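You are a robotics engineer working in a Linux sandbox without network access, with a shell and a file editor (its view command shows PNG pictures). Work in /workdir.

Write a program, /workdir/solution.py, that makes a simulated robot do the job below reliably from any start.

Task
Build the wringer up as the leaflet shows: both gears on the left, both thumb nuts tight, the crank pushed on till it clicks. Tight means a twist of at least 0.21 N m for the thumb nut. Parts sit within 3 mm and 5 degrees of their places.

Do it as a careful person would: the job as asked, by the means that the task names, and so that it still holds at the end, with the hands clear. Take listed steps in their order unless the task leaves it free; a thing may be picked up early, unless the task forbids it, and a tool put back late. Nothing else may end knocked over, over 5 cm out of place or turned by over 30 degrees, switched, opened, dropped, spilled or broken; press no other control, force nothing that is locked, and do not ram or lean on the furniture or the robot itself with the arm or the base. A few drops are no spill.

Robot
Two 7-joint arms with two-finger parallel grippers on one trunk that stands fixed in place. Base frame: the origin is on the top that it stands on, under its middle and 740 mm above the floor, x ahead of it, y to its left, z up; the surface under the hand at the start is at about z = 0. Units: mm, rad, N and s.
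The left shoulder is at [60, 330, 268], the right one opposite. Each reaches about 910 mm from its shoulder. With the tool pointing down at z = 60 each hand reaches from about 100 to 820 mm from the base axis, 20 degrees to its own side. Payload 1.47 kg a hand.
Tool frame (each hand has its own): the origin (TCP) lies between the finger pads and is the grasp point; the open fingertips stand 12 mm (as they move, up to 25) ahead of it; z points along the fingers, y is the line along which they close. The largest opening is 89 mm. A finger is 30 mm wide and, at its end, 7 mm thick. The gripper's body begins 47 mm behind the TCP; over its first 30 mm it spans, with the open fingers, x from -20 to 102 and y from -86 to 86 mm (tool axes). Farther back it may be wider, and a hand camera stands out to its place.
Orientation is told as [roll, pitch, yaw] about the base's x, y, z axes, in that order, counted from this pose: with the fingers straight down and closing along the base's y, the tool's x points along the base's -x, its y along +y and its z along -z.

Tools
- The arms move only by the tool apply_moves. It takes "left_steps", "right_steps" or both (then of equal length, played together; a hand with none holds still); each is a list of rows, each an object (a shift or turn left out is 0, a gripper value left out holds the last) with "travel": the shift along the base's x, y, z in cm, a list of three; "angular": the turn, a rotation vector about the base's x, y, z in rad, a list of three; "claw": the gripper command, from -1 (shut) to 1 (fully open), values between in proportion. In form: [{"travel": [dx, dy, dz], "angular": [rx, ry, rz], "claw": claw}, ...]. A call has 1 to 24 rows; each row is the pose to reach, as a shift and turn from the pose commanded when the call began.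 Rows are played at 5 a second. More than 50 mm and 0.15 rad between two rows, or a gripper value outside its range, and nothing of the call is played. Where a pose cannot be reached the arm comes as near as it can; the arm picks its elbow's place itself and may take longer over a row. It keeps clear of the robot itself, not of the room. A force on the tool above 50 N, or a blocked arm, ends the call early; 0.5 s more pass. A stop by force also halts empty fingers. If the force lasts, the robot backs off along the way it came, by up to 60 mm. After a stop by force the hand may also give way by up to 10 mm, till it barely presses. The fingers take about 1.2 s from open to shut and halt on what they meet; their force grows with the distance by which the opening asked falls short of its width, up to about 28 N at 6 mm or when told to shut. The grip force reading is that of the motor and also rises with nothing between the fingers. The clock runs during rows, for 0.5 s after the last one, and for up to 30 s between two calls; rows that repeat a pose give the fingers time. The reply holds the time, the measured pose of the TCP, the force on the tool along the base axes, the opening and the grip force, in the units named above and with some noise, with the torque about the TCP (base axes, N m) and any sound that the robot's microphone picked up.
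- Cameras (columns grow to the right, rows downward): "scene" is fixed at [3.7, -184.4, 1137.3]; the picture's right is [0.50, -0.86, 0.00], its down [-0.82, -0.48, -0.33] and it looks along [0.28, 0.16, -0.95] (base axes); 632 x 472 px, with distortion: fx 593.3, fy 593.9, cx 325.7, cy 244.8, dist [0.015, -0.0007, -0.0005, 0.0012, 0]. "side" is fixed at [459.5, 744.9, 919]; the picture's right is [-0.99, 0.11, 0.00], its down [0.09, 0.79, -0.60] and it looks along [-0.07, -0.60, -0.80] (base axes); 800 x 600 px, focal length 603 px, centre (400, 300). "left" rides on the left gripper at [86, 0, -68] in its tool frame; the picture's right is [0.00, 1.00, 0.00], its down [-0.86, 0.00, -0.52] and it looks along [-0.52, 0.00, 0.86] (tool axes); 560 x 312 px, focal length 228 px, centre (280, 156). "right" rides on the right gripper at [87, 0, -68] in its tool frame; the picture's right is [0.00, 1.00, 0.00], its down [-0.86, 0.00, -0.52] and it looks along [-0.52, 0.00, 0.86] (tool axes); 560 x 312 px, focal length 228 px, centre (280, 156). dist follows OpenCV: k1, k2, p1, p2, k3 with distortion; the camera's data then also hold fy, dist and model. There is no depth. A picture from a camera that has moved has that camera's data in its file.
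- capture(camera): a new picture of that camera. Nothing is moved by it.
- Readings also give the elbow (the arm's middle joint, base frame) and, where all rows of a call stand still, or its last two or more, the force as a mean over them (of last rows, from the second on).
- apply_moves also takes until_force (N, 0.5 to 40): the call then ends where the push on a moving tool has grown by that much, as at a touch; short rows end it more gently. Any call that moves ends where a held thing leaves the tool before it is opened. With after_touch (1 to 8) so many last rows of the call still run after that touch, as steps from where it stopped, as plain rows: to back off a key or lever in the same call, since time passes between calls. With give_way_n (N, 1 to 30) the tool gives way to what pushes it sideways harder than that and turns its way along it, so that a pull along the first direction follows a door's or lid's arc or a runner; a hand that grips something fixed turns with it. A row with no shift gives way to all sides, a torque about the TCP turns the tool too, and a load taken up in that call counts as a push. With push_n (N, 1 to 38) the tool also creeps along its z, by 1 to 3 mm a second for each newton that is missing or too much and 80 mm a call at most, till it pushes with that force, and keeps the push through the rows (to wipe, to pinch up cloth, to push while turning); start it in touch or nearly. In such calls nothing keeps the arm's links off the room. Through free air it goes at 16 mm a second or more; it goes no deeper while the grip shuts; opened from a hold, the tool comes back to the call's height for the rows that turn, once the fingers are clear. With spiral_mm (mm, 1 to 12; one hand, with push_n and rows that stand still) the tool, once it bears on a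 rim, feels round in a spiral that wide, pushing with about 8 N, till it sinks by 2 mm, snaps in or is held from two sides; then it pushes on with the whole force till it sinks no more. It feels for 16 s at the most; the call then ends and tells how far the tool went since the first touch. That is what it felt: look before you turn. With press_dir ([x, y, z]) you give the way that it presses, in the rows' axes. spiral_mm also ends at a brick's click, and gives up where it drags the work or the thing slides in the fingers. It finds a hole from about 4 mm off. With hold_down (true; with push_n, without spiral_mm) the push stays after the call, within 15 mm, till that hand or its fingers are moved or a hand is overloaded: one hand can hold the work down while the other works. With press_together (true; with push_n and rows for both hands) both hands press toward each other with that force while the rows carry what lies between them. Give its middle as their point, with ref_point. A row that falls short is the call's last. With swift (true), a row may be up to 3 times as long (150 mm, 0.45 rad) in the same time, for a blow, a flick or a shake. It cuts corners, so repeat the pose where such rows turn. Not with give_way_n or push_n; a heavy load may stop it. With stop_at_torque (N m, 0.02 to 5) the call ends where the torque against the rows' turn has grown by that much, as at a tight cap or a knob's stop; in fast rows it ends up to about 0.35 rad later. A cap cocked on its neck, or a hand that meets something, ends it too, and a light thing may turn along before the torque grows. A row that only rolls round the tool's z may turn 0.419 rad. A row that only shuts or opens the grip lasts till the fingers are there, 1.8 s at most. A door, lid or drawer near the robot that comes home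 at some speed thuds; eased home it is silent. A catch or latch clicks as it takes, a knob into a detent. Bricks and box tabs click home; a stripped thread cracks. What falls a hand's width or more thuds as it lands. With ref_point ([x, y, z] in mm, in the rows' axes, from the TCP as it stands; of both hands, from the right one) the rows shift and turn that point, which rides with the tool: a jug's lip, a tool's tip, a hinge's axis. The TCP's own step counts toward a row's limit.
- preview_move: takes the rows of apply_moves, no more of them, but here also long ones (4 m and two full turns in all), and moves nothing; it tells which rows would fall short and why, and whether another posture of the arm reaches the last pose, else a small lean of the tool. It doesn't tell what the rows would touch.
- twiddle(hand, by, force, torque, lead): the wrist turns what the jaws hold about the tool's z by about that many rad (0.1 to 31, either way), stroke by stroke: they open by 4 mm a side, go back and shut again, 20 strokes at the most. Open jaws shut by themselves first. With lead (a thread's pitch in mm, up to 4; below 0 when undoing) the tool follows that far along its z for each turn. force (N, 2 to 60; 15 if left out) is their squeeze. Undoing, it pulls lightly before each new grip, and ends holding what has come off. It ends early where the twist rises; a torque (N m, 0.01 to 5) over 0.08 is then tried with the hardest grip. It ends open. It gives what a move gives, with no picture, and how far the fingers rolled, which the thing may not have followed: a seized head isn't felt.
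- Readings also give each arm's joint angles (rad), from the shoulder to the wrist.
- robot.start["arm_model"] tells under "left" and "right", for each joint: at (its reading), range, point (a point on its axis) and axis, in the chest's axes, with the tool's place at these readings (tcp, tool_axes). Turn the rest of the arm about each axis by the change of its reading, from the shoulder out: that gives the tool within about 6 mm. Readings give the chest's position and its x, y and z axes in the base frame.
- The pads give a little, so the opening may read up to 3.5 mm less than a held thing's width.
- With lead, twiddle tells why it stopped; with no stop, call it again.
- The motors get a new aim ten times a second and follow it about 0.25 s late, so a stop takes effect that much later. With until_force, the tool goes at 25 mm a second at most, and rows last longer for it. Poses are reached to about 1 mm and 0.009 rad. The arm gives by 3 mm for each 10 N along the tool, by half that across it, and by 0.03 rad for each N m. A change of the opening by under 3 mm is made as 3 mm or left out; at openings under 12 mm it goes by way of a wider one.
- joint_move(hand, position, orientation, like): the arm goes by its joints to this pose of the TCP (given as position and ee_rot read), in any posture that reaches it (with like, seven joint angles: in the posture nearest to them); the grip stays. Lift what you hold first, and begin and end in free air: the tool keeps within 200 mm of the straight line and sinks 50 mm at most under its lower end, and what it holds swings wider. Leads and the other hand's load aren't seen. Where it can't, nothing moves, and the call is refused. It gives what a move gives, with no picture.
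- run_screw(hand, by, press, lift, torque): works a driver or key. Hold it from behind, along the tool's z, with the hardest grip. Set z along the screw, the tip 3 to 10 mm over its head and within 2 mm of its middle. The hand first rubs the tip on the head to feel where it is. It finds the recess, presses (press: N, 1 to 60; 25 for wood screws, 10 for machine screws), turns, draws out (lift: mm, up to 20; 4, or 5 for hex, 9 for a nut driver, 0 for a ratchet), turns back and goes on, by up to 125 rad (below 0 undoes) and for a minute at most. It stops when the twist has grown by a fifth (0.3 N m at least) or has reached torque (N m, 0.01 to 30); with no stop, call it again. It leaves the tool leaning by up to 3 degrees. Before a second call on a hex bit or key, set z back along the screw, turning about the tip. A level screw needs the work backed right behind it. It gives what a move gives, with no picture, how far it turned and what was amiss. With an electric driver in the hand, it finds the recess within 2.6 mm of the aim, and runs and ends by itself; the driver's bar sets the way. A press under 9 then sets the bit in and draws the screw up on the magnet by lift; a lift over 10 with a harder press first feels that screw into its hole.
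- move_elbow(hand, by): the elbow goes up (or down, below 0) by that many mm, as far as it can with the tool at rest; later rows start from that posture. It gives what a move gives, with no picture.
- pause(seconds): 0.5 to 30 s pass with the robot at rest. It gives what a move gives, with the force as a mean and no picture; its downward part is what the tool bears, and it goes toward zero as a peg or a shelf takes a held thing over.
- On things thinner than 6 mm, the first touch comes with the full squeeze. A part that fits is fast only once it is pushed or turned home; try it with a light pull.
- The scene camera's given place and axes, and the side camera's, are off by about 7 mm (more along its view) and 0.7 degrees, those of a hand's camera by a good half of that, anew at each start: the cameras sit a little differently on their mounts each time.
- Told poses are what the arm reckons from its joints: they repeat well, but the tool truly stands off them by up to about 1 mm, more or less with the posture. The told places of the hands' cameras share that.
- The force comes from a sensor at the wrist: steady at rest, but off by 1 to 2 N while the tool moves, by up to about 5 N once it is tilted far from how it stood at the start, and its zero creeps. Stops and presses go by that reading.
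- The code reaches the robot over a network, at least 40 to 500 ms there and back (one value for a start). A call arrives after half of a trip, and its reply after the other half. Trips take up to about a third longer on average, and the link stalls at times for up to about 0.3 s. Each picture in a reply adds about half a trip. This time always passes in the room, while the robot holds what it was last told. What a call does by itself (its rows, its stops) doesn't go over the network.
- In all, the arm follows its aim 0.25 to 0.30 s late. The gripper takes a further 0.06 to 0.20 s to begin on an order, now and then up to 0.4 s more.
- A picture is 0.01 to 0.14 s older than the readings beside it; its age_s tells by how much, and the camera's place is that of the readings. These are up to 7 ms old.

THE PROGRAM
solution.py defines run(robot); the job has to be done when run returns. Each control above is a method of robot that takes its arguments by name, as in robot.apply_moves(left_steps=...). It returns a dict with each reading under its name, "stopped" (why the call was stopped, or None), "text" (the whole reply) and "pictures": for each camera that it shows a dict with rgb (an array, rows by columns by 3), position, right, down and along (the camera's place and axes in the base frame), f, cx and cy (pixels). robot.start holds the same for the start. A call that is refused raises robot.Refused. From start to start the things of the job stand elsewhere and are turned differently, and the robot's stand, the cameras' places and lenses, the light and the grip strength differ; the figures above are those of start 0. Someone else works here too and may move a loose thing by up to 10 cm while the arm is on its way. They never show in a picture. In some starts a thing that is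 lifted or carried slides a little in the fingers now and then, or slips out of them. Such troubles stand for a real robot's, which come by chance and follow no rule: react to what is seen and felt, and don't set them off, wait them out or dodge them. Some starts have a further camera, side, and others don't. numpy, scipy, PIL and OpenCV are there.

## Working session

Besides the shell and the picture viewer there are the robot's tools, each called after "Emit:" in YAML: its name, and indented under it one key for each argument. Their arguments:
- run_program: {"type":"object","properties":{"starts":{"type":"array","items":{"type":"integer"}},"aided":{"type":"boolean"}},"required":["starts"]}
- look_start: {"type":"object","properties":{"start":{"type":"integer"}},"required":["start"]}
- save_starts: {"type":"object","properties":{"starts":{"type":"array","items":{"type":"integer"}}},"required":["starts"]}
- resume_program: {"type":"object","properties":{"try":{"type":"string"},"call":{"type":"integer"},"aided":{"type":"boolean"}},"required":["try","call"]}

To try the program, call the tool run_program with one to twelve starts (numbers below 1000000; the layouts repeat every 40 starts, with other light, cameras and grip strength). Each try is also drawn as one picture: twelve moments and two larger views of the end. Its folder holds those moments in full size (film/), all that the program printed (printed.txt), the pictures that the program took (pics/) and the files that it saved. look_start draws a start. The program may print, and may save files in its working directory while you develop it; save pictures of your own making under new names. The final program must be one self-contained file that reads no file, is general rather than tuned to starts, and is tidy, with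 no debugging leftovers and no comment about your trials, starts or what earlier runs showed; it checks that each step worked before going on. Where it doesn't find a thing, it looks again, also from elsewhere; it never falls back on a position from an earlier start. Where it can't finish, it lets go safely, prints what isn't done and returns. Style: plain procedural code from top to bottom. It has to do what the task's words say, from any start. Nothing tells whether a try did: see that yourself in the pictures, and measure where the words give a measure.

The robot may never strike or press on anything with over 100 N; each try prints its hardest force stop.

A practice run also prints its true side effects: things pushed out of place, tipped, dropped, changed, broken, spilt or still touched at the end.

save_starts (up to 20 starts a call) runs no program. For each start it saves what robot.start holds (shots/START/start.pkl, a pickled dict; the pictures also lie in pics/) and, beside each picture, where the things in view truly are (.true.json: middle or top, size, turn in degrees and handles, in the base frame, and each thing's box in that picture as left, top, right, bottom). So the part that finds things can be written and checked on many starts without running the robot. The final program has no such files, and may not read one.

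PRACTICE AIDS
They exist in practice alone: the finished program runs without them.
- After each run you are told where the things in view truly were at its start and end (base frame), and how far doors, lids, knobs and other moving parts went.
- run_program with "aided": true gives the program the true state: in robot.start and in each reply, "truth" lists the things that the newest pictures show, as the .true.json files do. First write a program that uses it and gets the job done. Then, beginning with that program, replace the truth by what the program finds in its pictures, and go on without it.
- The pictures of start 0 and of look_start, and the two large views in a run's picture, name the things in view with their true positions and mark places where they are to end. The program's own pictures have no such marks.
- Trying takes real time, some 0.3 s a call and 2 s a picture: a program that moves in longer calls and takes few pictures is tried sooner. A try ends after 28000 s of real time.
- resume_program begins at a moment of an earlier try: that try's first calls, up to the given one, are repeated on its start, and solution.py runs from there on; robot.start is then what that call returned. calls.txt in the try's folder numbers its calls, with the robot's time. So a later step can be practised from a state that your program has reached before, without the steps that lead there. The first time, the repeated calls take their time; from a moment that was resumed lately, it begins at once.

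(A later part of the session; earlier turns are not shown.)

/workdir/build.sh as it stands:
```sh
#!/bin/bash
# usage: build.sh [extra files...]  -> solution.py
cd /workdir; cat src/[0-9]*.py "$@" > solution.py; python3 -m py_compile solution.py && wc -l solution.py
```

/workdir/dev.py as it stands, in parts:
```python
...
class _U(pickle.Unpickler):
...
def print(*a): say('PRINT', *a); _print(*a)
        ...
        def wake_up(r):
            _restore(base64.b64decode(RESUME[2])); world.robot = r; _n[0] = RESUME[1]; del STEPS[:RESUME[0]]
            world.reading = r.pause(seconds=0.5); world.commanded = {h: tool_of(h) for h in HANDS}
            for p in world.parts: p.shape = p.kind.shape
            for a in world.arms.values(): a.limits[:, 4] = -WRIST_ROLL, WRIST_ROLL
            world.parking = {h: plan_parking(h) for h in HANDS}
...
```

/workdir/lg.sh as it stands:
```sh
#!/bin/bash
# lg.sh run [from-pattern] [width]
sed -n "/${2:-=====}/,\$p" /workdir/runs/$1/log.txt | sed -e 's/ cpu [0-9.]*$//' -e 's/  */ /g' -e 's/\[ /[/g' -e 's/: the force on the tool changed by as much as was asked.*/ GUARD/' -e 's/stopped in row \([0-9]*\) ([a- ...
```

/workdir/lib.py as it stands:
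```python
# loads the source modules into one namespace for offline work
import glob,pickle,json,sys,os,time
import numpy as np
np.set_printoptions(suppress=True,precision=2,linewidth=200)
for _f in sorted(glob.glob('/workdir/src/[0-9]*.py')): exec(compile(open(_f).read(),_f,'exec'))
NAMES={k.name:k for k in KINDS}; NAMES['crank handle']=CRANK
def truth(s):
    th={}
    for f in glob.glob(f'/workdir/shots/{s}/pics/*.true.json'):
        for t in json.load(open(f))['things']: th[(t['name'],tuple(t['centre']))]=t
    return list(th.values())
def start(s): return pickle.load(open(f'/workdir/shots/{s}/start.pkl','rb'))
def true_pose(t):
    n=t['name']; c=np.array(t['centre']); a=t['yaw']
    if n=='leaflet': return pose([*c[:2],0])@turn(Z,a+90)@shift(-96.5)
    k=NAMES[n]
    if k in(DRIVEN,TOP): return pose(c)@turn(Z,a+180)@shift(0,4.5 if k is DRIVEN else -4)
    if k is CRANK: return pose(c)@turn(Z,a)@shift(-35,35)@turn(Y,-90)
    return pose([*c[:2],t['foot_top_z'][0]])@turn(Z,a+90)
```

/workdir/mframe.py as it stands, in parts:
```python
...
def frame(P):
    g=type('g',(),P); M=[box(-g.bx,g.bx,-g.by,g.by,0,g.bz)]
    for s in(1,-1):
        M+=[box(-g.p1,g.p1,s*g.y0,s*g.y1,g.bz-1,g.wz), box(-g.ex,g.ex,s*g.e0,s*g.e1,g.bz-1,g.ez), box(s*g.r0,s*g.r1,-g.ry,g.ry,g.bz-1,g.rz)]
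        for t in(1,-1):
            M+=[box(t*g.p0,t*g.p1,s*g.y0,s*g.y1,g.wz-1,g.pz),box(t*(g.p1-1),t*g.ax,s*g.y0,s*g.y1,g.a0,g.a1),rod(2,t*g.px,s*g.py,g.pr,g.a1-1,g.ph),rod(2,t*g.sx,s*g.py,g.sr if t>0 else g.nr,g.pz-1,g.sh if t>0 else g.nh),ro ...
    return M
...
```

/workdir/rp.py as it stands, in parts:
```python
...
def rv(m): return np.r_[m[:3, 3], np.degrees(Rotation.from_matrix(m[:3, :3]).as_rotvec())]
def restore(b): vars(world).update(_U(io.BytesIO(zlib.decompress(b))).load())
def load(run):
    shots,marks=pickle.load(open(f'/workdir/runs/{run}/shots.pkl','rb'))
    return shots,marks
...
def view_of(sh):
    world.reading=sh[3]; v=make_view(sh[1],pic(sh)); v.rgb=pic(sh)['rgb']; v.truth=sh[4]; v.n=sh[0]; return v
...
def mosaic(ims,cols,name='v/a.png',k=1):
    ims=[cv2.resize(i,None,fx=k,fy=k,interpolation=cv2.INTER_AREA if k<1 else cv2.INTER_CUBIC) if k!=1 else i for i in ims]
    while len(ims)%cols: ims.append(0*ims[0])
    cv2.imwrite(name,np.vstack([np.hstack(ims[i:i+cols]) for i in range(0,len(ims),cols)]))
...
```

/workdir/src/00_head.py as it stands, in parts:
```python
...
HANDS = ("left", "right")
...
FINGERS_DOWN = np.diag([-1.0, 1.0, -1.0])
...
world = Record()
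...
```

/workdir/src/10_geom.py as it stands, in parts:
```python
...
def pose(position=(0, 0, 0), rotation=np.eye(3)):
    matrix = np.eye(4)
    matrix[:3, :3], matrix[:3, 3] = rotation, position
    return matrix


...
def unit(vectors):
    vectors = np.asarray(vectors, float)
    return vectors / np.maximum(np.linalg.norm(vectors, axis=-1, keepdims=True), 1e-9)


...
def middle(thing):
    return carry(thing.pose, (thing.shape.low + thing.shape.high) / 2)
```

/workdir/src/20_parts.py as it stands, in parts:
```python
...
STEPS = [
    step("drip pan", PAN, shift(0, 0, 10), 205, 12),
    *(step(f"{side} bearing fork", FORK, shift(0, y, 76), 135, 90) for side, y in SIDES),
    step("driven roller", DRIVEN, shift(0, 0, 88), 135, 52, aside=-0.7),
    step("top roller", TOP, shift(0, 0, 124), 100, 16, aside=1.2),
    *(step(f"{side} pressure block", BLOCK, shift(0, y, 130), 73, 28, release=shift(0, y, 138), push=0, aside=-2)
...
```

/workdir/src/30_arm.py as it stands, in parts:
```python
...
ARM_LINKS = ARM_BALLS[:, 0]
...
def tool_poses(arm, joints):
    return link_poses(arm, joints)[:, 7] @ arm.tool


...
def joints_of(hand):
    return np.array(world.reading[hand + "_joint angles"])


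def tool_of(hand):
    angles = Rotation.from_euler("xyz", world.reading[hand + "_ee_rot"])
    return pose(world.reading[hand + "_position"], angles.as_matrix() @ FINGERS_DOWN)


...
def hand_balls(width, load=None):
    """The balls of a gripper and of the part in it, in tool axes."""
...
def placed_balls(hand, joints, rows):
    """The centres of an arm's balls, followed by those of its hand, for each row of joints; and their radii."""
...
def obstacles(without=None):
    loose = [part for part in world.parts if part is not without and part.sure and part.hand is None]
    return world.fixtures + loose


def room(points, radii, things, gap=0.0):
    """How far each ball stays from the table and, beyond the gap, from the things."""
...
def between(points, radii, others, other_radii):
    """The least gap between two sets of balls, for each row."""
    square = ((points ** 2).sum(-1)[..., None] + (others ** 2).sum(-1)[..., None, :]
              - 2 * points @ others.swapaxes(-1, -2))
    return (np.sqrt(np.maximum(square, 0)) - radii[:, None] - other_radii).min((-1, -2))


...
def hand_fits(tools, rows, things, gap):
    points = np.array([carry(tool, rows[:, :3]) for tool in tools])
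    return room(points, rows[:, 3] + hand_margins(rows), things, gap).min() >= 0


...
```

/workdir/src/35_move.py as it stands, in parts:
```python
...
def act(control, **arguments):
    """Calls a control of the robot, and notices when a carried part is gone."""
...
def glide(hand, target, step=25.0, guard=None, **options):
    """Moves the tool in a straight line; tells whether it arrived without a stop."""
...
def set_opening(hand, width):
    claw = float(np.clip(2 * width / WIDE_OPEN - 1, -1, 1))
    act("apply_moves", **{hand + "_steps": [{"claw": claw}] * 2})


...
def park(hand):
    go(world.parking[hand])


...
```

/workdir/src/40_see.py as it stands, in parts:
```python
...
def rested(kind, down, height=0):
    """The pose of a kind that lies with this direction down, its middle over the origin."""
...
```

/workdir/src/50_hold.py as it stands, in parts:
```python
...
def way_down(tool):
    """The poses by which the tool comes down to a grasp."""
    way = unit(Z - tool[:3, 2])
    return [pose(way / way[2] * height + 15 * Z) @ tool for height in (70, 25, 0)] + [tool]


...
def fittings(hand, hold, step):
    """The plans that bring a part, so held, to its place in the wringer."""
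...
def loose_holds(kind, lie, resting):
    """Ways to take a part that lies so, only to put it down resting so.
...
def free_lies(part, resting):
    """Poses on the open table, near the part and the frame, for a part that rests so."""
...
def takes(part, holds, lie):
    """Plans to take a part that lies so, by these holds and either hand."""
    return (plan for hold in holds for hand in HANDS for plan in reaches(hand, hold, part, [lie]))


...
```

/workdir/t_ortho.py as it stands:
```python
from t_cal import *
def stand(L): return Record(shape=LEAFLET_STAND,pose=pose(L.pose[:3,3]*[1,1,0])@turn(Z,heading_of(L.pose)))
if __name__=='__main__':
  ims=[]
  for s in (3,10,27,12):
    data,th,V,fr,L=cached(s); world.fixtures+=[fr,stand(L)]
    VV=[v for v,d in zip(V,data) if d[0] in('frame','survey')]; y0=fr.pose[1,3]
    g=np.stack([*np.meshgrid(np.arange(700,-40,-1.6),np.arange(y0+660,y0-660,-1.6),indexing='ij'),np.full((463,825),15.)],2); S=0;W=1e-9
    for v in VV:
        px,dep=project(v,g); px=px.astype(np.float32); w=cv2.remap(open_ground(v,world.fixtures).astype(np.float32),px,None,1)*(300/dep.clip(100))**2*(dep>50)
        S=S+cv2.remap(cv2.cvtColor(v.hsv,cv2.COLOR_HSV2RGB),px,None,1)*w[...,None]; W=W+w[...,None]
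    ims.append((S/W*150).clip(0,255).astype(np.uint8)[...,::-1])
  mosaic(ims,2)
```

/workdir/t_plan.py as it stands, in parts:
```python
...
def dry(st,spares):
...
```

```bash
cd /workdir && cat t_plan.py; ./lg.sh 017_start43 "DROP pressure spring" 190 | grep -v "route none" | sed -n '/^.1[56][0-9][0-9] /p' | head -50; ./lg.sh 017_start43 "=====" 190 | sed -n '/^.2[67][0-9][0-9] /p' | grep -v "route none" | tail -22;  ./lg.sh 017_start40 "=====" 250 | sed -n '/^.1[01][0-9][0-9] /p' | grep -v "route none" | head -40
```

```text
from t_ortho import *
def scene(s):
    st=start(s); wake_up(Record(start=st)); th=truth(s)
    for f in glob.glob(f'runs/008_start{s}/data.pkl'): th=pickle.load(open(f,'rb'))[2]
    lf=next(t for t in th if t['name']=='leaflet'); dr=next(t for t in th if t['name']=='driven roller')
    x,y=round(dr['centre'][0]+90,-1),round(dr['centre'][1]-311,-1)
    world.frame=Record(shape=FRAME.shape,pose=shift(x,y)); world.leaflet=Record(shape=LEAFLET_STAND,pose=true_pose(lf))
    world.fixtures+=[world.frame,world.leaflet]; world.unknown=[Record(shape=solid([box(220,1200,y+q*WORK_SPAN,y+q*2000,0,270,DARK) for q in (1,)]),pose=np.eye(4))]
    c=map_cells(0); world.table=(c[...,0]<700)&(c[...,1]>y-490)
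    world.parts=[new_part(k) for k in KINDS for _ in range(k.count)]
    for t in th:
        if t['name'] in NAMES:
            p=true_pose(t)
            if t['name']=='feed board' and t.get('tilt',0)>15: p=pose(t['centre'])@turn(Y,-t['tilt'])@shift(z=-4)
            claim(new_part(NAMES[t['name']],p))
def deg(pl): return f'{np.degrees(np.arccos(min(-pl.path[0][2,2],1))):.0f}'
def dry(st,spares):
    "the planning of fetch without the robot"
    offers=[(h,hold,pl) for h in HANDS for hold in st.kind.grasps if (pl:=fittings(h,hold,st))]
    if not offers: return spares[0],f'NOOFFER({st.name})'
    o=''; t1=time.time()
    for left in (3,2,1,0):
        ch=[(*pr,p) for p in spares if (pr:=plan_transfer(p,p.pose,offers))]; best=min(ch,key=lambda c:c[0],default=None)
        if left and not is_handy(best,offers):
            pr,p=next(((pr,p) for p in spares if (pr:=plan_relay(p,offers))),(None,None))
            if pr:
                o+=f'R{pr[0].hand[0]}[{pr[0].cost:.1f} g{min(column_gap(np.array(pr[0].path)).min(),99):.0f}]{deg(pr[0])}/{deg(pr[1])}>'; o+=f'h{pr[0].hold.lift}' if pr[0].hold.lift else ''; p.pose=shift(z=-pr[0].hold.lift)@pr[1].lie; continue
        if best is None: return spares[0],o+f'FAIL({st.name})'
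        g=column_gap(np.array(best[1].path)).min()
        return best[3],o+f'{best[1].hand[0]}{best[0]:.1f}'+(f'(g{g:.0f})' if g<18 else '')+(f':{time.time()-t1:.0f}s' if time.time()-t1>8 else '')
if __name__=='__main__':
  for s in map(int,sys.argv[1:]):
    try: scene(s)
    except StopIteration: continue
    out=[]; t0=time.time()
    for st in STEPS:
        spares=[p for p in world.parts if p.kind is st.kind and not p.fitted and p.sure]
        if not spares: out.append('?'); continue
        p,o=dry(st,spares); out.append(o)
        p.fitted=True; p.pose=world.frame.pose@st.seat
    print(s,world.frame.pose[:2,3],' '.join(out),round(time.time()-t0),flush=True)
[1505 2912] examine 0.76 [0.1 0.3 -0.1]
[1510 2920] pick_up pressure spring left sup 0.76 moved [-0.1 -0. -0. ] width 17.7 cost 0.2 lean nan
[1514 2930] am left [175.1, -144.6, 27.4] [0.9, -0.7, 0.5] 17.7 | row 7 GUARD
[1521 2942] identify 1 views at [175. -144.7]: pressure spring 0.89 [172. -144. 7.8] up [-1. 0. -0.]
[1521 2942] claim TRUTH [([174.0, -145.0, 8.0], -90.0, 90), ([174.0, -144.0, 8.0], 90.0, 90)]
[1521 2942] put_down pressure spring at [175. -144.4 26.9]
[1521 2942] plan_relay True
[1529 2962] examine 0.77 [0.1 0.1 -0.1]
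[1534 2970] pick_up pressure spring left sup 0.77 moved [1.5 0.5 -0. ] width 17.7 cost 0.2 lean nan
[1538 2979] am left [176.0, -143.8, 27.5] [0.6, -0.8, 0.9] 17.7 | row 6 GUARD
[1545 2991] identify 1 views at [176. -143.8]: pressure spring 0.84 [173.2 -143.3 7.9] up [-1. -0. -0.]
[1548 2997] identify 2 views at [176. -143.8]: pressure spring 0.89 [173.8 -143.4 8. ] up [-1. -0. -0.]
[1548 2997] claim TRUTH [([174.0, -144.0, 8.0], -90.0, 90)]
[1548 2997] put_down pressure spring at [175. -144.4 27.1]
[1548 2997] plan_relay True
[1555 3014] examine 0.69 [0.2 0.1 -0.1]
[1560 3023] pick_up pressure spring left sup 0.69 moved [0.4 -0. -0. ] width 17.7 cost 0.2 lean nan
[1564 3031] am left [174.8, -144.9, 27.9] [1.2, -0.6, 0.4] 17.7 | row 7 GUARD
[1571 3043] identify 1 views at [174.9 -144.9]: pressure spring 0.82 [173. -145.8 7.9] up [-1. 0. -0.]
[1575 3050] identify 2 views at [174.9 -144.9]: pressure spring 0.88 [173.3 -145.7 7.9] up [-1. 0. -0.]
[1575 3050] claim TRUTH [([174.0, -146.0, 8.0], 90.0, 90)]
[1575 3050] put_down pressure spring at [175. -144.4 26.9]
[1575 3050] PRINT right spring: no way was found to bring the right spring to its place
[1575 3050] ===== right spring
[1581 3061] identify 1 views at [410. -49.4]: top roller 0.15 [375.6 -96.9 18.5] up [0. -0. 1.]
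[1584 3065] identify 1 views at [435. -16.9]: top roller 0.03 [465.6 -39. 30.5] up [0. -0. 1.]
[1587 3068] identify 1 views at [385. -84.4]: top roller 0.06 [378.1 -129. 18.5] up [-0. -0. 1.]
[1590 3072] identify 1 views at [172.5 -144.4]: pressure spring 0.79 [173.5 -144.9 7.9] up [-1. -0. 0.]
[1593 3078] identify 2 views at [172.5 -144.4]: pressure spring 0.89 [173.3 -145.3 7.9] up [-1. -0. 0.]
[1593 3078] claim TRUTH [([174.0, -146.0, 8.0], 90.0, 90)]
[1593 3078] find_again pressure spring
[1593 3078] plan_relay True
[1600 3098] examine 0.68 [0.7 0.8 -0. ]
[1605 3106] pick_up pressure spring left sup 0.68 moved [0.1 -0. -0. ] width 17.7 cost 0.2 lean 0
[1609 3115] am left [175.1, -144.6, 27.0] [1.0, -0.4, 0.6] 17.7 | row 6 GUARD
[1616 3127] identify 1 views at [175.1 -144.6]: pressure spring 0.89 [172.7 -144.6 7.9] up [-1. 0. -0.]
[1616 3127] claim TRUTH [([174.0, -146.0, 8.0], 90.0, 90), ([174.0, -145.0, 8.0], -90.0, 90)]
[1616 3127] put_down pressure spring at [175. -144.4 27. ]
[1616 3127] plan_relay True
[1624 3148] examine 0.79 [0.4 -0.5 -0.1]
[1629 3156] pick_up pressure spring left sup 0.79 moved [1.1 0.8 -0. ] width 17.7 cost 0.2 lean nan
[1633 3165] am left [174.6, -145.1, 27.1] [1.1, -0.1, 0.2] 17.7 | row 7 GUARD
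[1640 3177] identify 1 views at [174.6 -145.1]: pressure spring 0.87 [172. -144.1 7.8] up [-1. 0. -0.]
[1640 3177] claim TRUTH [([174.0, -145.0, 8.0], -90.0, 90), ([174.0, -144.0, 8.0], 90.0, 90)]
[1640 3177] put_down pressure spring at [175. -144.4 27. ]
[1640 3177] plan_relay True
[1648 3200] examine 0.77 [0.2 -0.6 0. ]
[1653 3209] pick_up pressure spring left sup 0.77 moved [1.3 0.9 -0. ] width 17.7 cost 0.2 lean 0
[1657 3218] am left [175.2, -144.8, 27.4] [1.2, -0.1, 0.9] 17.7 | row 7 GUARD
[1664 3230] identify 1 views at [175.2 -144.8]: pressure spring 0.79 [173.1 -143.6 7.9] up [-1. -0. -0.]
[2781 5545] joint_move left [411.0, 230.3, 121.4] [1.3, 0.1, -0.4] 57.9 | hardest press of base, trunk or arm so far: 35 N / stops so far: 1
[2782 5547] pause right [366.6, -299.5, 121.7] [1.3, 2.1, -0.6] 88.5 | hardest press of base, trunk or arm so far: 35 N / stops so far: 1
[2784 5548] am left [409.9, 230.4, 78.3] [1.5, 0.4, -0.5] 57.9 | hardest press of base, trunk or arm so far: 35 N / stops so far: 1
[2785 5551] pause right [366.6, -299.4, 121.7] [1.1, 2.2, -0.7] 88.5 | hardest press of base, trunk or arm so far: 35 N / stops so far: 1
[2786 5552] examine 0.98 [-0.2 0.7 -0.2]
[2787 5552] am left [410.1, 230.4, 53.0] [1.4, 0.3, -0.9] 57.9 | hardest press of base, trunk or arm so far: 35 N / stops so far: 1
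[2788 5554] am left [410.7, 230.5, 38.5] [1.4, 0.4, -0.8] 57.9 | hardest press of base, trunk or arm so far: 35 N / stops so far: 1
[2789 5555] am left [410.1, 230.5, 38.3] [1.3, 0.1, -0.4] 42.0 | hardest press of base, trunk or arm so far: 35 N / stops so far: 1
[2790 5557] am left [410.3, 230.5, 57.0] [1.2, 0.4, -1.4] 42.0 | hardest press of base, trunk or arm so far: 35 N / stops so far: 1
[2791 5558] am left [410.4, 230.1, 121.6] [1.3, 0.2, -1.4] 42.0 | hardest press of base, trunk or arm so far: 35 N / stops so far: 1
[2791 5560] pick_up feed board left sup 0.98 moved [0.4 -0.1 1.8] width 42.0 cost 0.2 lean 1
[2792 5560] am left [410.6, 230.4, 173.2] [1.1, 0.3, -1.7] 42.0 | hardest press of base, trunk or arm so far: 35 N / stops so far: 1
[2793 5561] am left [313.7, 159.3, 172.7] [1.4, 0.1, -1.1] 56.1 | heard: thud / hardest press of base, trunk or arm so far: 35 N / stops so far: 1
[2794 5563] pause right [366.6, -299.4, 121.7] [1.5, 2.3, -0.7] 88.5 | hardest press of base, trunk or arm so far: 35 N / stops so far: 1
[2794 5565] DROP feed board tilt 0 pace 20 from [313.7 158.7 151.2]
[2794 5565] PRINT near feed board: dropped on purpose
[2794 5565] ===== near feed board
[2794 5565] plan_relay True
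[2795 5565] am left [313.9, 159.0, 172.8] [1.5, 0.3, -1.1] 59.1 | hardest press of base, trunk or arm so far: 35 N / stops so far: 1
[2796 5569] joint_move left [474.0, 355.2, 111.3] [1.1, 0.3, -0.9] 59.1 | hardest press of base, trunk or arm so far: 35 N / stops so far: 1
[2797 5572] pause right [366.6, -299.4, 121.7] [1.3, 2.2, -0.7] 88.5 | hardest press of base, trunk or arm so far: 35 N / stops so far: 1
[2799 5573] am left [472.2, 356.5, 65.4] [1.2, -0.1, -0.8] 59.1 | hardest press of base, trunk or arm so far: 35 N / stops so far: 1
[1002 1993] identify 1 views at [210.6 -206.8]: thumb nut 0.89 [210.2 -206.4 6.6] up [-0. 0. 1.]
[1002 1993] claim TRUTH [([210.0, -206.0, 7.0], 136.0, 0)]
[1002 1993] put_down thumb nut at [212.5 -205.5 30.7]
[1009 2005] examine 0.88 [0. 0.2 -0.2]
[1014 2015] pick_up thumb nut left sup 0.88 moved [0.4 -0.4 -0.1] width 28.1 cost 0.2 lean 0
[1020 2033] post_watcher ['right', 'left'] cam [-66. 366. 234.]
[1023 2035] mg 2 sup 0.85 change [0.6 0.4 -0.8 0. 0.2 -0. ] at [19.2 109.3 213.4 -0.1 0. 150.2] ERR [0.1 -0.2 -0.3] yaw 166.0 tilt 0
[1028 2041] mg 2 sup 0.87 change [-0.4 -0.2 0.1 0. 0. -0. ] at [20.8 110.4 189. -0.1 0.1 149.6] ERR [-0.3 -0.2 0.2] yaw 166.0 tilt 0
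[1030 2045] insert at [20. 110.3 180.4 -0.1 0.1 150.2] F [-0.2, 0.0, 0.0]
[1031 2045] twiddle left [360.0, 160.0, 205.5] [-0.1, 0.4, 0.1] 42.1 | fingers rolled: 19.373 / strokes: 7
[1032 2111] twiddle left [359.4, 160.1, 203.3] [-0.3, 0.3, -0.1] 42.1 | fingers rolled: 15.708 / strokes: 6
[1033 2175] twiddle left [360.3, 159.6, 202.6] [-0.2, 0.4, -0.2] 42.1 | fingers rolled: 5.568 / strokes: 4 / stopped: the twist at the wrist rose to the torque asked for
[1033 2213] tighten True
[1039 2219] inspect [-1. -0. 1.3 -0.2 -0.9 -0. ] sup 0.73 ERR [-0.1 -0.5 -1.8] yaw -48.0 tilt 0
[1039 2219] ===== right thumb nut
[1049 2244] identify 1 views at [140. -300.5]: thumb nut 0.72 [137.6 -303.6 13.7] up [-1. -0. 0.]
[1053 2253] identify 2 views at [140. -300.5]: thumb nut 0.84 [137.7 -303.2 13.5] up [-1. 0. -0.]
[1053 2253] claim TRUTH [([137.0, -303.0, 13.0], -150.0, 90)]
[1053 2253] find_again thumb nut
[1053 2253] plan_relay True
[1061 2277] examine 0.95 [-0.1 0. -0. ]
[1062 2277] am left [164.3, -288.4, 67.9] [1.0, -0.5, -1.6] 28.8 | left hand out of reach, approached as far as the arm can: row 1 (row 1: the arm would meet the robot's body; short by 8.0 mm and 0.0 rad)
[1062 2279] PRINT right thumb nut: the left hand does not reach the thumb nut
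[1064 2282] ===== right thumb nut
[1064 2282] plan_relay True
[1070 2299] am left [159.3, -290.5, 98.1] [0.4, 0.0, -1.0] 28.8 | left hand out of reach, approached as far as the arm can: row 3 (row 3: the arm would meet the robot's body; short by 8.0 mm and 0.0 rad)
[1070 2301] PRINT right thumb nut: the left hand does not reach the thumb nut
[1071 2302] ===== right thumb nut
[1071 2302] plan_relay True
[1081 2330] examine 0.94 [0.3 -0.2 0.1]
[1082 2330] am right [162.9, -287.3, 69.8] [0.6, 0.6, 0.2] 28.8 | right hand out of reach, approached as far as the arm can: row 1 (row 1: the arm would meet the robot's body; short by 10.0 mm and 0.0 rad)
[1082 2332] PRINT right thumb nut: the right hand does not reach the thumb nut
[1084 2335] ===== right thumb nut
[1084 2335] plan_relay True
[1092 2355] am left [162.3, -289.6, 89.3] [0.6, 0.0, -1.6] 28.8 | left hand out of reach, approached as far as the arm can: row 4 (row 4: the arm would meet the robot's body; short by 8.0 mm and 0.0 rad)
[1092 2359] PRINT right thumb nut: the left hand does not reach the thumb nut
[1093 2360] ===== right thumb nut
[1093 2360] plan_relay True
[1100 2380] examine 0.97 [-0.1 -0.4 0.1]
[1101 2380] am left [163.9, -287.3, 68.9] [0.7, -0.6, -1.7] 23.8 | left hand out of reach, approached as far as the arm can: row 1 (row 1: the arm would meet the robot's body; short by 10.0 mm and 0.0 rad)
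```

```bash
cd /workdir && for f in runs/01[3-8]*/log.txt; do n=$(grep -n -m1 'hardest press' $f | cut -d: -f1); [ -n "$n" ] && { echo "### $f"; sed -n "$((n-5)),$((n+3))p" $f | cut -c1-330; }; done; grep -n -m2 -B6 -A3 'force limit\|above 50\|hardest force' runs/017_start50/log.txt | cut -c1-300 | head -30
```

```text
### runs/017_start43/log.txt
[1929 3710] identify 1 views at [ 140.  -386.9]: thumb nut 0.89 [ 151.9 -384.5   13.7] up [-1. -0. -0.] cpu 0.6
[1929 3710] claim TRUTH [([151.0, -385.0, 13.0], -11.0, 90)] cpu 0.0
[1929 3710] find_again thumb nut cpu 1.8
[1929 3710] plan_relay True cpu 4.3
[1936 3725] examine 0.81 [-0.9  0.8 -0. ] cpu 0.0
[1937 3725]    apply_moves right [183.0, -388.4, 71.3] [0.0, 1.3, -0.7] 28.5 | the right forearm leant on something, up to 47 N / hardest press of base, trunk or arm so far: 35 N / stops so far: 1 / stopped in row 1 (right hand): the arm was blocked (forearm on something outside); the commanded pose is now the measured one
[1937 3728] PRINT right thumb nut: the thumb nut does not lie as it was seen
[1938 3728]    apply_moves right [182.8, -388.4, 89.2] [0.2, 1.5, -0.7] 28.5 | hardest press of base, trunk or arm so far: 35 N / stops so far: 1
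[1939 3729]    apply_moves right [197.1, -390.7, 117.9] [-0.1, 1.6, -0.9] 28.5 | hardest press of base, trunk or arm so far: 35 N / stops so far: 1
```

```bash
cd /workdir && python3 - <<'E'
from rp import *
shots,marks=load('017_start43')
m=[m for m in marks if m[0]=='pick_up' and m[1]<=1936][-1]; restore(m[2])
s=[s for s in shots if s[0]<=1936][-1]; v=view_of(s); print(s[0],joints_of('right'),rv(tool_of('right')))
j=joints_of('right')[None]; pts,r=placed_balls('right',j,np.zeros((0,4)))
for l,p,q in zip(ARM_LINKS,pts[0],r): print(l,p.round(),q,[round(float(room(p[None],q,[t])[0])) for t in world.fixtures])
print(world.frame.pose[:3,3])
E
ls runs/017_start43 | grep -v ck_; ls runs/017_start43/film
```

```text
1936 [ 0.45  0.35 -0.7   2.52  0.05  1.48  2.92] [ 177.   -389.2    68.8   -10.09 -114.86   -6.47]
0 [  60. -330.  -22.] 68.0 [-90, -90, -90]
0 [  60. -330.   38.] 47.0 [-9, -9, -9]
0 [  60. -330.   78.] 47.0 [31, 31, 31]
0 [  60. -330.  118.] 47.0 [71, 71, 71]
1 [  60. -330.  168.] 47.0 [121, 121, 121]
1 [  58. -325.  218.] 51.0 [167, 167, 167]
1 [  56. -321.  268.] 56.0 [212, 212, 212]
2 [  31. -268.  268.] 57.0 [167, 211, 211]
2 [  49. -262.  320.] 56.0 [170, 264, 264]
2 [  70. -264.  371.] 55.0 [193, 316, 316]
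2 [ 101. -293.  414.] 50.0 [250, 364, 364]
2 [ 119. -302.  447.] 48.0 [268, 399, 399]
3 [ 134. -298.  478.] 48.0 [237, 430, 430]
3 [ 190. -291.  517.] 55.0 [200, 462, 462]
4 [ 189. -348.  541.] 48.0 [493, 493, 493]
4 [ 219. -367.  499.] 46.0 [453, 453, 453]
4 [ 267. -379.  463.] 45.0 [418, 418, 418]
4 [ 309. -354.  431.] 47.0 [384, 384, 384]
4 [ 320. -359.  397.] 43.0 [354, 354, 354]
5 [ 328. -390.  360.] 32.0 [328, 328, 328]
5 [ 332. -428.  329.] 27.0 [302, 302, 302]
5 [ 343. -439.  292.] 28.0 [264, 264, 264]
5 [ 360. -439.  249.] 42.0 [207, 207, 207]
6 [ 375. -387.  237.] 45.0 [192, 192, 192]
6 [ 387. -418.  207.] 43.0 [164, 164, 164]
6 [ 398. -428.  174.] 45.0 [129, 129, 129]
6 [ 362. -422.  157.] 43.0 [114, 114, 114]
6 [ 331. -416.  142.] 41.0 [101, 101, 101]
[290.29 -99.37  -0.13]
calls.txt
film
film.png
log.txt
pics
printed.txt
shots.pkl
solution.py
00_0s.png
01_108s.png
02_289s.png
03_677s.png
04_1035s.png
05_1580s.png
06_2389s.png
07_2952s.png
08_3628s.png
09_4460s.png
10_5481s.png
11_6548s.png
```

```bash
cd /workdir && grep -n -E '^ *19(3[0-9]|4[0-2])\b' runs/017_start43/calls.txt | cut -c1-260; python3 - <<'E'
from rp import *
shots,marks=load('017_start43')
m=[m for m in marks if m[0]=='pick_up' and m[1]<=1936][-1]; restore(m[2])
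ims=[]
for s in shots:
    if 1925<s[0]<1948:
        v=view_of(s); print(s[0],s[1],joints_of('right'),joints_of('left'),tool_of('left')[:3,3]); ims.append(v.rgb[...,::-1])
print(world.arms['right'].limits)
s=[s for s in shots if s[0]<=1936][-1]; v=view_of(s)
pts,r=placed_balls('right',joints_of('right')[None],hand_balls(28)); p2,r2=placed_balls('left',joints_of('left')[None],hand_balls(89))
print(between(pts,r,p2[0],r2), world.leaflet.pose[:3,3])
mosaic(ims,2)
E
```

```text
1930:1930 3716.7 s apply_moves
1931:1931 3719.7 s joint_move
1932:1932 3720.9 s pause
1933:1933 3721.1 s capture
1934:1934 3724.0 s apply_moves
1935:1935 3725.2 s pause
1936:1936 3725.3 s capture
1937:1937 3727.9 s apply_moves
1938:1938 3729.3 s apply_moves
1939:1939 3730.7 s apply_moves
1940:1940 3735.4 s joint_move
1941:1941 3737.4 s joint_move
1942:1942 3739.5 s apply_moves
1929 right [-1.15 -0.44  0.98  2.74  0.15  1.37  2.72] [ 1.33 -0.15 -1.92  1.49 -0.    1.9   0.7 ] [385.6 574.3 384. ]
1933 right [ 0.47  0.27 -0.73  2.42  0.01  1.65  2.95] [ 1.33 -0.15 -1.92  1.49 -0.    1.9   0.7 ] [385.5 574.4 384. ]
1936 right [ 0.45  0.35 -0.7   2.52  0.05  1.48  2.92] [ 1.33 -0.15 -1.92  1.49 -0.    1.9   0.7 ] [385.6 574.4 384. ]
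1944 right [ 0.18 -0.58  0.22  2.53 -0.18  1.83  2.7 ] [ 1.32 -0.15 -1.92  1.49 -0.    1.9   0.7 ] [385.6 574.4 384. ]
1947 right [-1.16 -0.44  0.99  2.74  0.14  1.37  2.72] [ 1.32 -0.15 -1.92  1.49 -0.    1.9   0.7 ] [385.6 574.3 384. ]
[[-3.05 -2.02 -3.05 -0.05 -2.3  -1.66 -3.05]
 [ 3.05  2.06  3.05  3.16  2.3   3.11  3.05]]
[467.74] [497.59 -62.92   0.  ]
```

View /workdir/runs/017_start43/film/08_3628s.png

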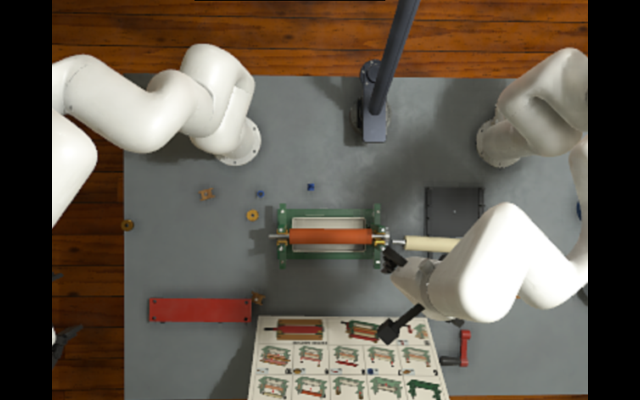

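```bash
cd /workdir && cat > x_arm.py <<'E'


def run(robot):
    wake_up(robot)
    park('left'); park('right')
    arm = world.arms['right']; j = np.array([0.47, 0.27, -0.73, 2.42, 0.01, 1.65, 2.95])
    j0 = np.array([0.18, -0.58, 0.22, 2.53, -0.18, 1.83, 2.7])
    for jj in (j0, j):
        t = tool_poses(arm, jj[None])[0]
        r = act('joint_move', hand='right', position=t[:3, 3].tolist(), orientation=Rotation.from_matrix(t[:3, :3] @ FINGERS_DOWN).as_euler('xyz').tolist(), like=jj.tolist())
        print(joints_of('right').round(2), r['stopped'])
    set_opening('right', 28.5)
    t = world.commanded['right']; goal = pose([177, -389.2, 68.8], t[:3, :3]); way = unit(Z - t[:3, 2])
    glide('right', goal, 10, guard=7); print(joints_of('right').round(2), tool_of('right')[:3, 3])
    for k in range(1, 5):
        glide('right', pose(-way * 8 * k) @ goal, 10, guard=7); print(k, joints_of('right').round(2), tool_of('right')[:3, 3], world.reading['right_elbow'], world.reading['text'][-300:] if world.reading['stopped'] else '')
        robot.capture(camera='scene')
        if world.reading['stopped']: break
    glide('right', t)
E
./build.sh x_arm.py
```

```text
1937 solution.py
```

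Emit:
run_program:
  starts: [43]
  aided: true

```text
start 43: the program ran to its end; ended at 25 s after 15 calls; force stops 0; side effects: none; picture: runs/019_start43/film.png
truly, at the start (base frame, mm): drip pan middle [373.0, -430.0, 10.0], turned -97.0 degrees; bearing fork middle [70.0, -455.0, 25.0], turned -177.0 degrees; bearing fork middle [231.0, -345.0, 25.0], turned 114.0 degrees; driven roller middle [199.0, 211.0, 30.0], turned -180.0 degrees; top roller middle [273.0, 219.0, 30.0], turned -180.0 degrees; pressure block middle [193.0, -399.0, 11.0], turned -164.0 degrees; pressure block middle [379.0, -267.0, 11.0], turned 169.0 degrees; pressure spring middle [170.0, -109.0, 9.0], turned 48.0 degrees; pressure spring middle [193.0, -267.0, 9.0], turned 90.0 degrees; top bar middle [480.0, -435.0, 17.0], turned -90.0 degrees; feed board middle [347.0, 234.0, 16.0], turned -94.0 degrees; feed board middle [436.0, 256.0, 16.0], turned -86.0 degrees; thumb nut middle [249.0, -408.0, 7.0], turned -163.0 degrees; thumb nut middle [177.0, -464.0, 7.0], turned 97.0 degrees; crank handle middle [574.0, 216.0, 12.0], turned -3.0 degrees; leaflet middle [592.0, -65.0, 133.0], turned -91.0 degrees
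truly, at the end (base frame, mm): drip pan middle [373.0, -430.0, 10.0], turned -97.0 degrees; bearing fork middle [70.0, -455.0, 25.0], turned -177.0 degrees; bearing fork middle [231.0, -345.0, 25.0], turned 114.0 degrees; driven roller middle [199.0, 211.0, 30.0], turned -180.0 degrees; top roller middle [273.0, 219.0, 30.0], turned -180.0 degrees; pressure block middle [193.0, -399.0, 11.0], turned -164.0 degrees; pressure block middle [379.0, -267.0, 11.0], turned 169.0 degrees; pressure spring middle [170.0, -109.0, 9.0], turned 48.0 degrees; pressure spring middle [193.0, -267.0, 9.0], turned 90.0 degrees; top bar middle [480.0, -435.0, 17.0], turned -90.0 degrees; feed board middle [347.0, 234.0, 16.0], turned -94.0 degrees; feed board middle [436.0, 256.0, 16.0], turned -86.0 degrees; thumb nut middle [249.0, -408.0, 7.0], turned -163.0 degrees; thumb nut middle [177.0, -464.0, 7.0], turned 97.0 degrees; crank handle middle [574.0, 216.0, 12.0], turned -3.0 degrees; milk hopper middle [395.0, 595.0, 34.0], turned -90.0 degrees
[ 0.18 -0.58  0.22  2.53 -0.18  1.83  2.7 ] None
[ 0.46  0.27 -0.72  2.42  0.01  1.65  2.96] None
[ 0.44  0.36 -0.69  2.52  0.05  1.48  2.92] [ 177.  -389.1   68.5]
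1 [ 0.44  0.37 -0.68  2.54  0.06  1.46  2.91] [ 172.3 -388.1   62.4] [203.9, -297.9, 526.0] 
2 [ 0.44  0.39 -0.68  2.54  0.07  1.43  2.9 ] [ 168.9 -387.7   56.3] [207.9, -297.0, 523.9] 
3 [ 0.44  0.4  -0.67  2.56  0.08  1.4   2.9 ] [ 164.2 -386.8   49. ] [213.1, -295.0, 521.1] 
4 [ 0.43  0.41 -0.66  2.56  0.09  1.4   2.89] [ 163.3 -386.7   46.4] [215.0, -293.8, 520.0]
```

View /workdir/v/a.png

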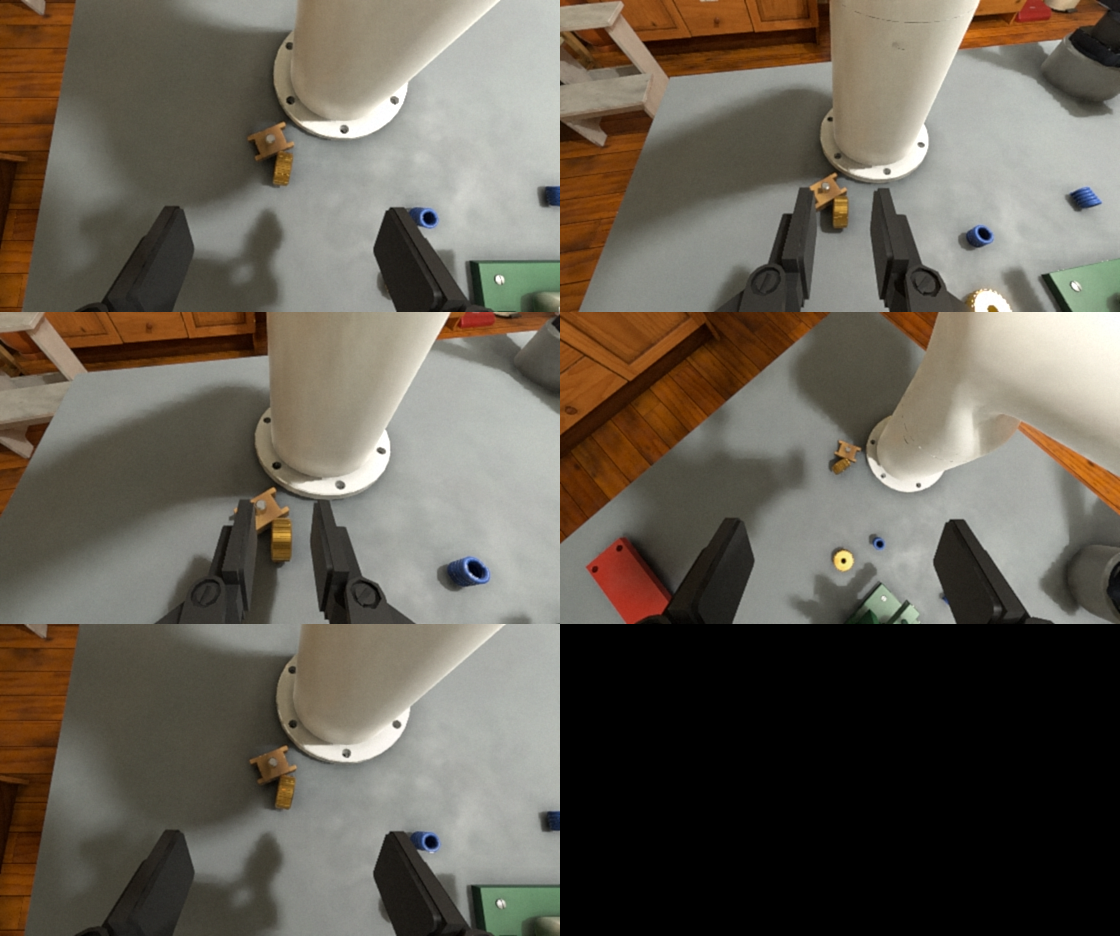

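```bash
cd /workdir && ./lg.sh 017_start43 "=====" 260 | sed -n '/^.19[0-9][0-9] /p' | sed 's/hardest press.*so far: 1//' | head -40
```

```text
[1903 3660] identify 1 views at [270. -584.4]: thumb nut 0.92 [270.9 -588.4 6.5] up [0. -0. 1.]
[1903 3660] claim TRUTH [([269.0, -589.0, 7.0], -59.0, 180)]
[1903 3660] find_again thumb nut
[1910 3672] examine 0.78 [-0.2 0.6 -0.1]
[1915 3680] pick_up thumb nut right sup 0.78 moved [-1.8 0. -0. ] width 26.4 cost 0.1 lean 0
[1917 3683] am right [261.9, -378.1, 152.8] [0.3, 1.9, -0.2] 39.9 | heard: thud
[1918 3687] DROP thumb nut tilt -55 pace 35 from [253.5 -363.7 140.7]
[1918 3687] PRINT right thumb nut: dropped on purpose
[1918 3687] ===== right thumb nut
[1929 3710] identify 1 views at [140. -386.9]: thumb nut 0.89 [151.9 -384.5 13.7] up [-1. -0. -0.]
[1929 3710] claim TRUTH [([151.0, -385.0, 13.0], -11.0, 90)]
[1929 3710] find_again thumb nut
[1929 3710] plan_relay True
[1936 3725] examine 0.81 [-0.9 0.8 -0. ]
[1937 3725] am right [183.0, -388.4, 71.3] [0.0, 1.3, -0.7] 28.5 | the right forearm leant on something, up to 47 N /  / row 1: the arm was blocked (forearm on something outside); the commanded 
[1937 3728] PRINT right thumb nut: the thumb nut does not lie as it was seen
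[1938 3728] am right [182.8, -388.4, 89.2] [0.2, 1.5, -0.7] 28.5 | 
[1939 3729] am right [197.1, -390.7, 117.9] [-0.1, 1.6, -0.9] 28.5 | 
[1939 3731] ===== right thumb nut
[1940 3731] joint_move right [335.4, -246.3, 294.8] [-0.1, 1.5, -0.8] 28.5 | 
[1941 3735] joint_move right [211.8, -324.6, 251.9] [0.2, 1.7, -0.5] 28.5 | 
[1942 3737] am right [212.0, -324.4, 252.0] [0.2, 1.7, -0.5] 88.5 | 
[1943 3740] pause right [212.0, -324.4, 252.0] [0.3, 1.7, -0.7] 88.5 | 
[1945 3741] joint_move right [197.7, -388.3, 104.7] [0.0, 1.7, -0.5] 88.5 | 
[1946 3744] pause right [197.7, -388.3, 104.9] [0.0, 1.6, -0.5] 88.5 | 
[1947 3745] identify 1 views at [140. -389.4]: thumb nut 0.85 [151.7 -384.5 13.7] up [-1. 0. 0.]
[1948 3745] joint_move right [167.4, -417.4, 112.9] [0.2, 1.5, -0.9] 88.5 | 
[1949 3750] pause right [167.3, -417.5, 112.9] [0.4, 1.3, -0.8] 88.5 | 
[1950 3751] identify 2 views at [140. -389.4]: thumb nut 0.90 [151.3 -384.7 13.5] up [-1. 0. 0.]
[1950 3751] claim TRUTH [([151.0, -385.0, 13.0], -11.0, 90)]
[1950 3751] find_again thumb nut
[1950 3751] plan_relay True
[1951 3751] am right [167.4, -417.5, 112.9] [0.3, 1.5, -0.8] 28.5 | 
[1952 3759] joint_move right [204.1, -394.9, 113.0] [-0.1, 1.6, -0.7] 28.5 | 
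[1953 3763] pause right [203.8, -395.6, 113.0] [0.3, 1.7, -0.7] 28.5 | 
[1955 3764] am right [176.5, -389.5, 67.8] [0.2, 1.6, -0.2] 28.5 | 
[1956 3767] pause right [176.6, -389.6, 68.0] [0.0, 1.5, -0.2] 28.5 | 
[1957 3768] examine 0.77 [0.2 0. -0. ]
[1958 3768] am right [163.0, -386.7, 46.0] [0.1, 1.7, -0.5] 28.5 | right hand out of reach, approached as far as the arm can: row 3 (row 3: the arm would meet the robot's body; short by 4.0 mm and 0.0 rad) / hardest press of base, trunk or arm so far: 35 N / s
[1959 3770] am right [162.6, -386.7, 30.7] [0.0, 1.5, -0.5] 28.5 | 
```

```bash
cd /workdir && cat > t_fail.py <<'E'
from rp import *
import lib
from t_plan import dry,deg
CASES={'roller':('017_start43',605,4),'spring':('017_start43',1640,8),'nut':('017_start43',2729,11),'fork':('017_start46',366,2),'board':('017_start46',1306,13),'driven':('017_start46',497,3),'crank':('017_start43',3327,14),'nutb':('017_start45',1044,11)}
def case(name):
    run,n,si=CASES[name]; shots,marks=load(run); st=STEPS[si]
    m=[m for m in marks if m[1]>=n][0]; restore(m[2]); world.reading=[s for s in shots if s[0]<=n][-1][3]
    if name in('roller','fork','board','driven','crank','nutb'):
        m=[m for m in marks if m[1]<n and m[0]=='find_again'][-1]; restore(m[2])
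    p=min([p for p in world.parts if p.kind is st.kind and not p.fitted],key=lambda p:p.sure); p.sure=True
    return st,p
if __name__=='__main__':
  for name in sys.argv[1:]:
    st,p=case(name); k=p.kind; print('##',name,middle(p),rv(p.pose),'racks',[r.pose[:3,3].round().tolist() for r in world.racks])
    offers=[(h,hold,pl) for h in HANDS for hold in k.grasps if (pl:=fittings(h,hold,st))]
    lying=-p.pose[2,:3]
    for resting in (rested(k,k.ready),rested(k,lying)):
        holds=list(loose_holds(k,p.pose,resting)); things=obstacles(p)+world.racks+world.unknown
        fits=[h for h in holds if hand_fits(way_down(p.pose@h.pose),hand_balls(h.width+8),things,0)]
        tk=list(takes(p,holds,p.pose)); print('  holds',len(holds),'fit',len(fits),'takes',len(tk),'lies',len(list(free_lies(p,resting))))
    print('  ',dry(st,[p])[1])
E
time python3 t_fail.py roller spring nut fork board driven crank nutb
```

```text
## roller [316.03 188.15  18.51] [315.81 184.16  18.51   0.06  -0.    -3.11] racks [[347.0, 236.0, 13.0], [436.0, 258.0, 13.0], [481.0, -434.0, 12.0], [199.0, 217.0, 30.0], [273.0, 217.0, 30.0], [198.0, 217.0, 30.0]]
  holds 74 fit 0 takes 0 lies 13
  holds 74 fit 0 takes 0 lies 13
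   FAIL(top roller)
## spring [ 171.97 -144.15    7.83] [ 162.97 -144.12    7.85    0.14   90.09   -0.14] racks [[347.0, 236.0, 13.0], [436.0, 258.0, 13.0], [481.0, -434.0, 12.0], [199.0, 217.0, 30.0], [273.0, 217.0, 30.0], [198.0, 217.0, 30.0]]
  holds 4 fit 0 takes 0 lies 320
  holds 182 fit 111 takes 179 lies 320
   Rl[0.2 g60]0/0>Rr[5.0 g32]42/48>h7l0.8:14s
## nut [ 349.68 -284.65   13.76] [ 349.52 -291.14   13.74  -68.13   69.86   68.29] racks [[347.0, 236.0, 13.0], [436.0, 258.0, 13.0], [481.0, -434.0, 12.0], [199.0, 217.0, 30.0], [273.0, 217.0, 30.0], [198.0, 217.0, 30.0], [475.0, -411.0, 12.0], [475.0, -411.0, 12.0]]
  holds 4 fit 0 takes 0 lies 320
  holds 210 fit 117 takes 136 lies 320
   Rl[0.2 g99]0/0>Rr[4.9 g99]27/63>h5l0.4:12s
## fork [504.06 -41.66  10.92] [ 504.61  -66.65   10.95    1.55 -126.79 -126.63] racks [[481.0, 376.0, 11.0], [387.0, 378.0, 10.0], [532.0, -282.0, 12.0], [248.0, 366.0, 30.0], [322.0, 366.0, 30.0]]
  holds 10 fit 0 takes 0 lies 314
  holds 30 fit 0 takes 0 lies 264
   FAIL(right bearing fork)
## board [366.48 380.05  10.69] [368.24 380.05   7.1   -0.04 -26.22   0.16] racks [[481.0, 376.0, 11.0], [387.0, 378.0, 10.0], [532.0, -282.0, 12.0], [248.0, 366.0, 30.0], [322.0, 366.0, 30.0], [285.0, 347.0, 31.0], [284.0, 347.0, 31.0], [284.0, 347.0, 31.0], [284.0, 347.0, 31.0], [284.0, 347.0, 31.0], [285.0, 347.0, 31.0], [284.0, 347.0, 31.0], [284.0, 347.0, 31.0], [285.0, 347.0, 32.0], [284.0, 347.0, 31.0], [322.0, 366.0, 30.0], [322.0, 366.0, 30.0], [322.0, 366.0, 30.0], [322.0, 366.0, 30.0], [322.0, 366.0, 30.0], [322.0, 366.0, 30.0], [322.0, 365.0, 30.0], [322.0, 366.0, 30.0], [322.0, 366.0, 30.0], [536.0, -282.0, 12.0], [538.0, -282.0, 12.0], [538.0, -282.0, 12.0], [538.0, -283.0, 12.0], [322.0, 367.0, 30.0], [387.0, 379.0, 12.0], [477.0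, 353.0, 11.0]]
  holds 0 fit 0 takes 0 lies 14
  holds 132 fit 0 takes 0 lies 15
   FAIL(far feed board)
## driven [284.27 342.37  31.  ] [284.26 346.87  31.02   0.2    0.02   0.07] racks [[481.0, 376.0, 11.0], [387.0, 378.0, 10.0], [532.0, -282.0, 12.0], [248.0, 366.0, 30.0], [322.0, 366.0, 30.0], [285.0, 347.0, 31.0], [284.0, 347.0, 31.0], [284.0, 347.0, 31.0], [284.0, 347.0, 31.0], [284.0, 347.0, 31.0], [285.0, 347.0, 31.0], [284.0, 347.0, 31.0], [284.0, 347.0, 31.0]]
  holds 74 fit 0 takes 0 lies 29
  holds 74 fit 0 takes 0 lies 29
   FAIL(driven roller)Traceback (most recent call last):
  File "/workdir/t_fail.py", line 14, in <module>
    st,p=case(name); k=p.kind; print('##',name,middle(p),rv(p.pose),'racks',[r.pose[:3,3].round().tolist() for r in world.racks])
         ~~~~^^^^^^
  File "/workdir/t_fail.py", line 7, in case
    m=[m for m in marks if m[1]>=n][0]; restore(m[2]); world.reading=[s for s in shots if s[0]<=n][-1][3]
      ~~~~~~~~~~~~~~~~~~~~~~~~~~~~~^^^
IndexError: list index out of range

real	1m12.493s
user	1m11.811s
sys	0m0.391s
```

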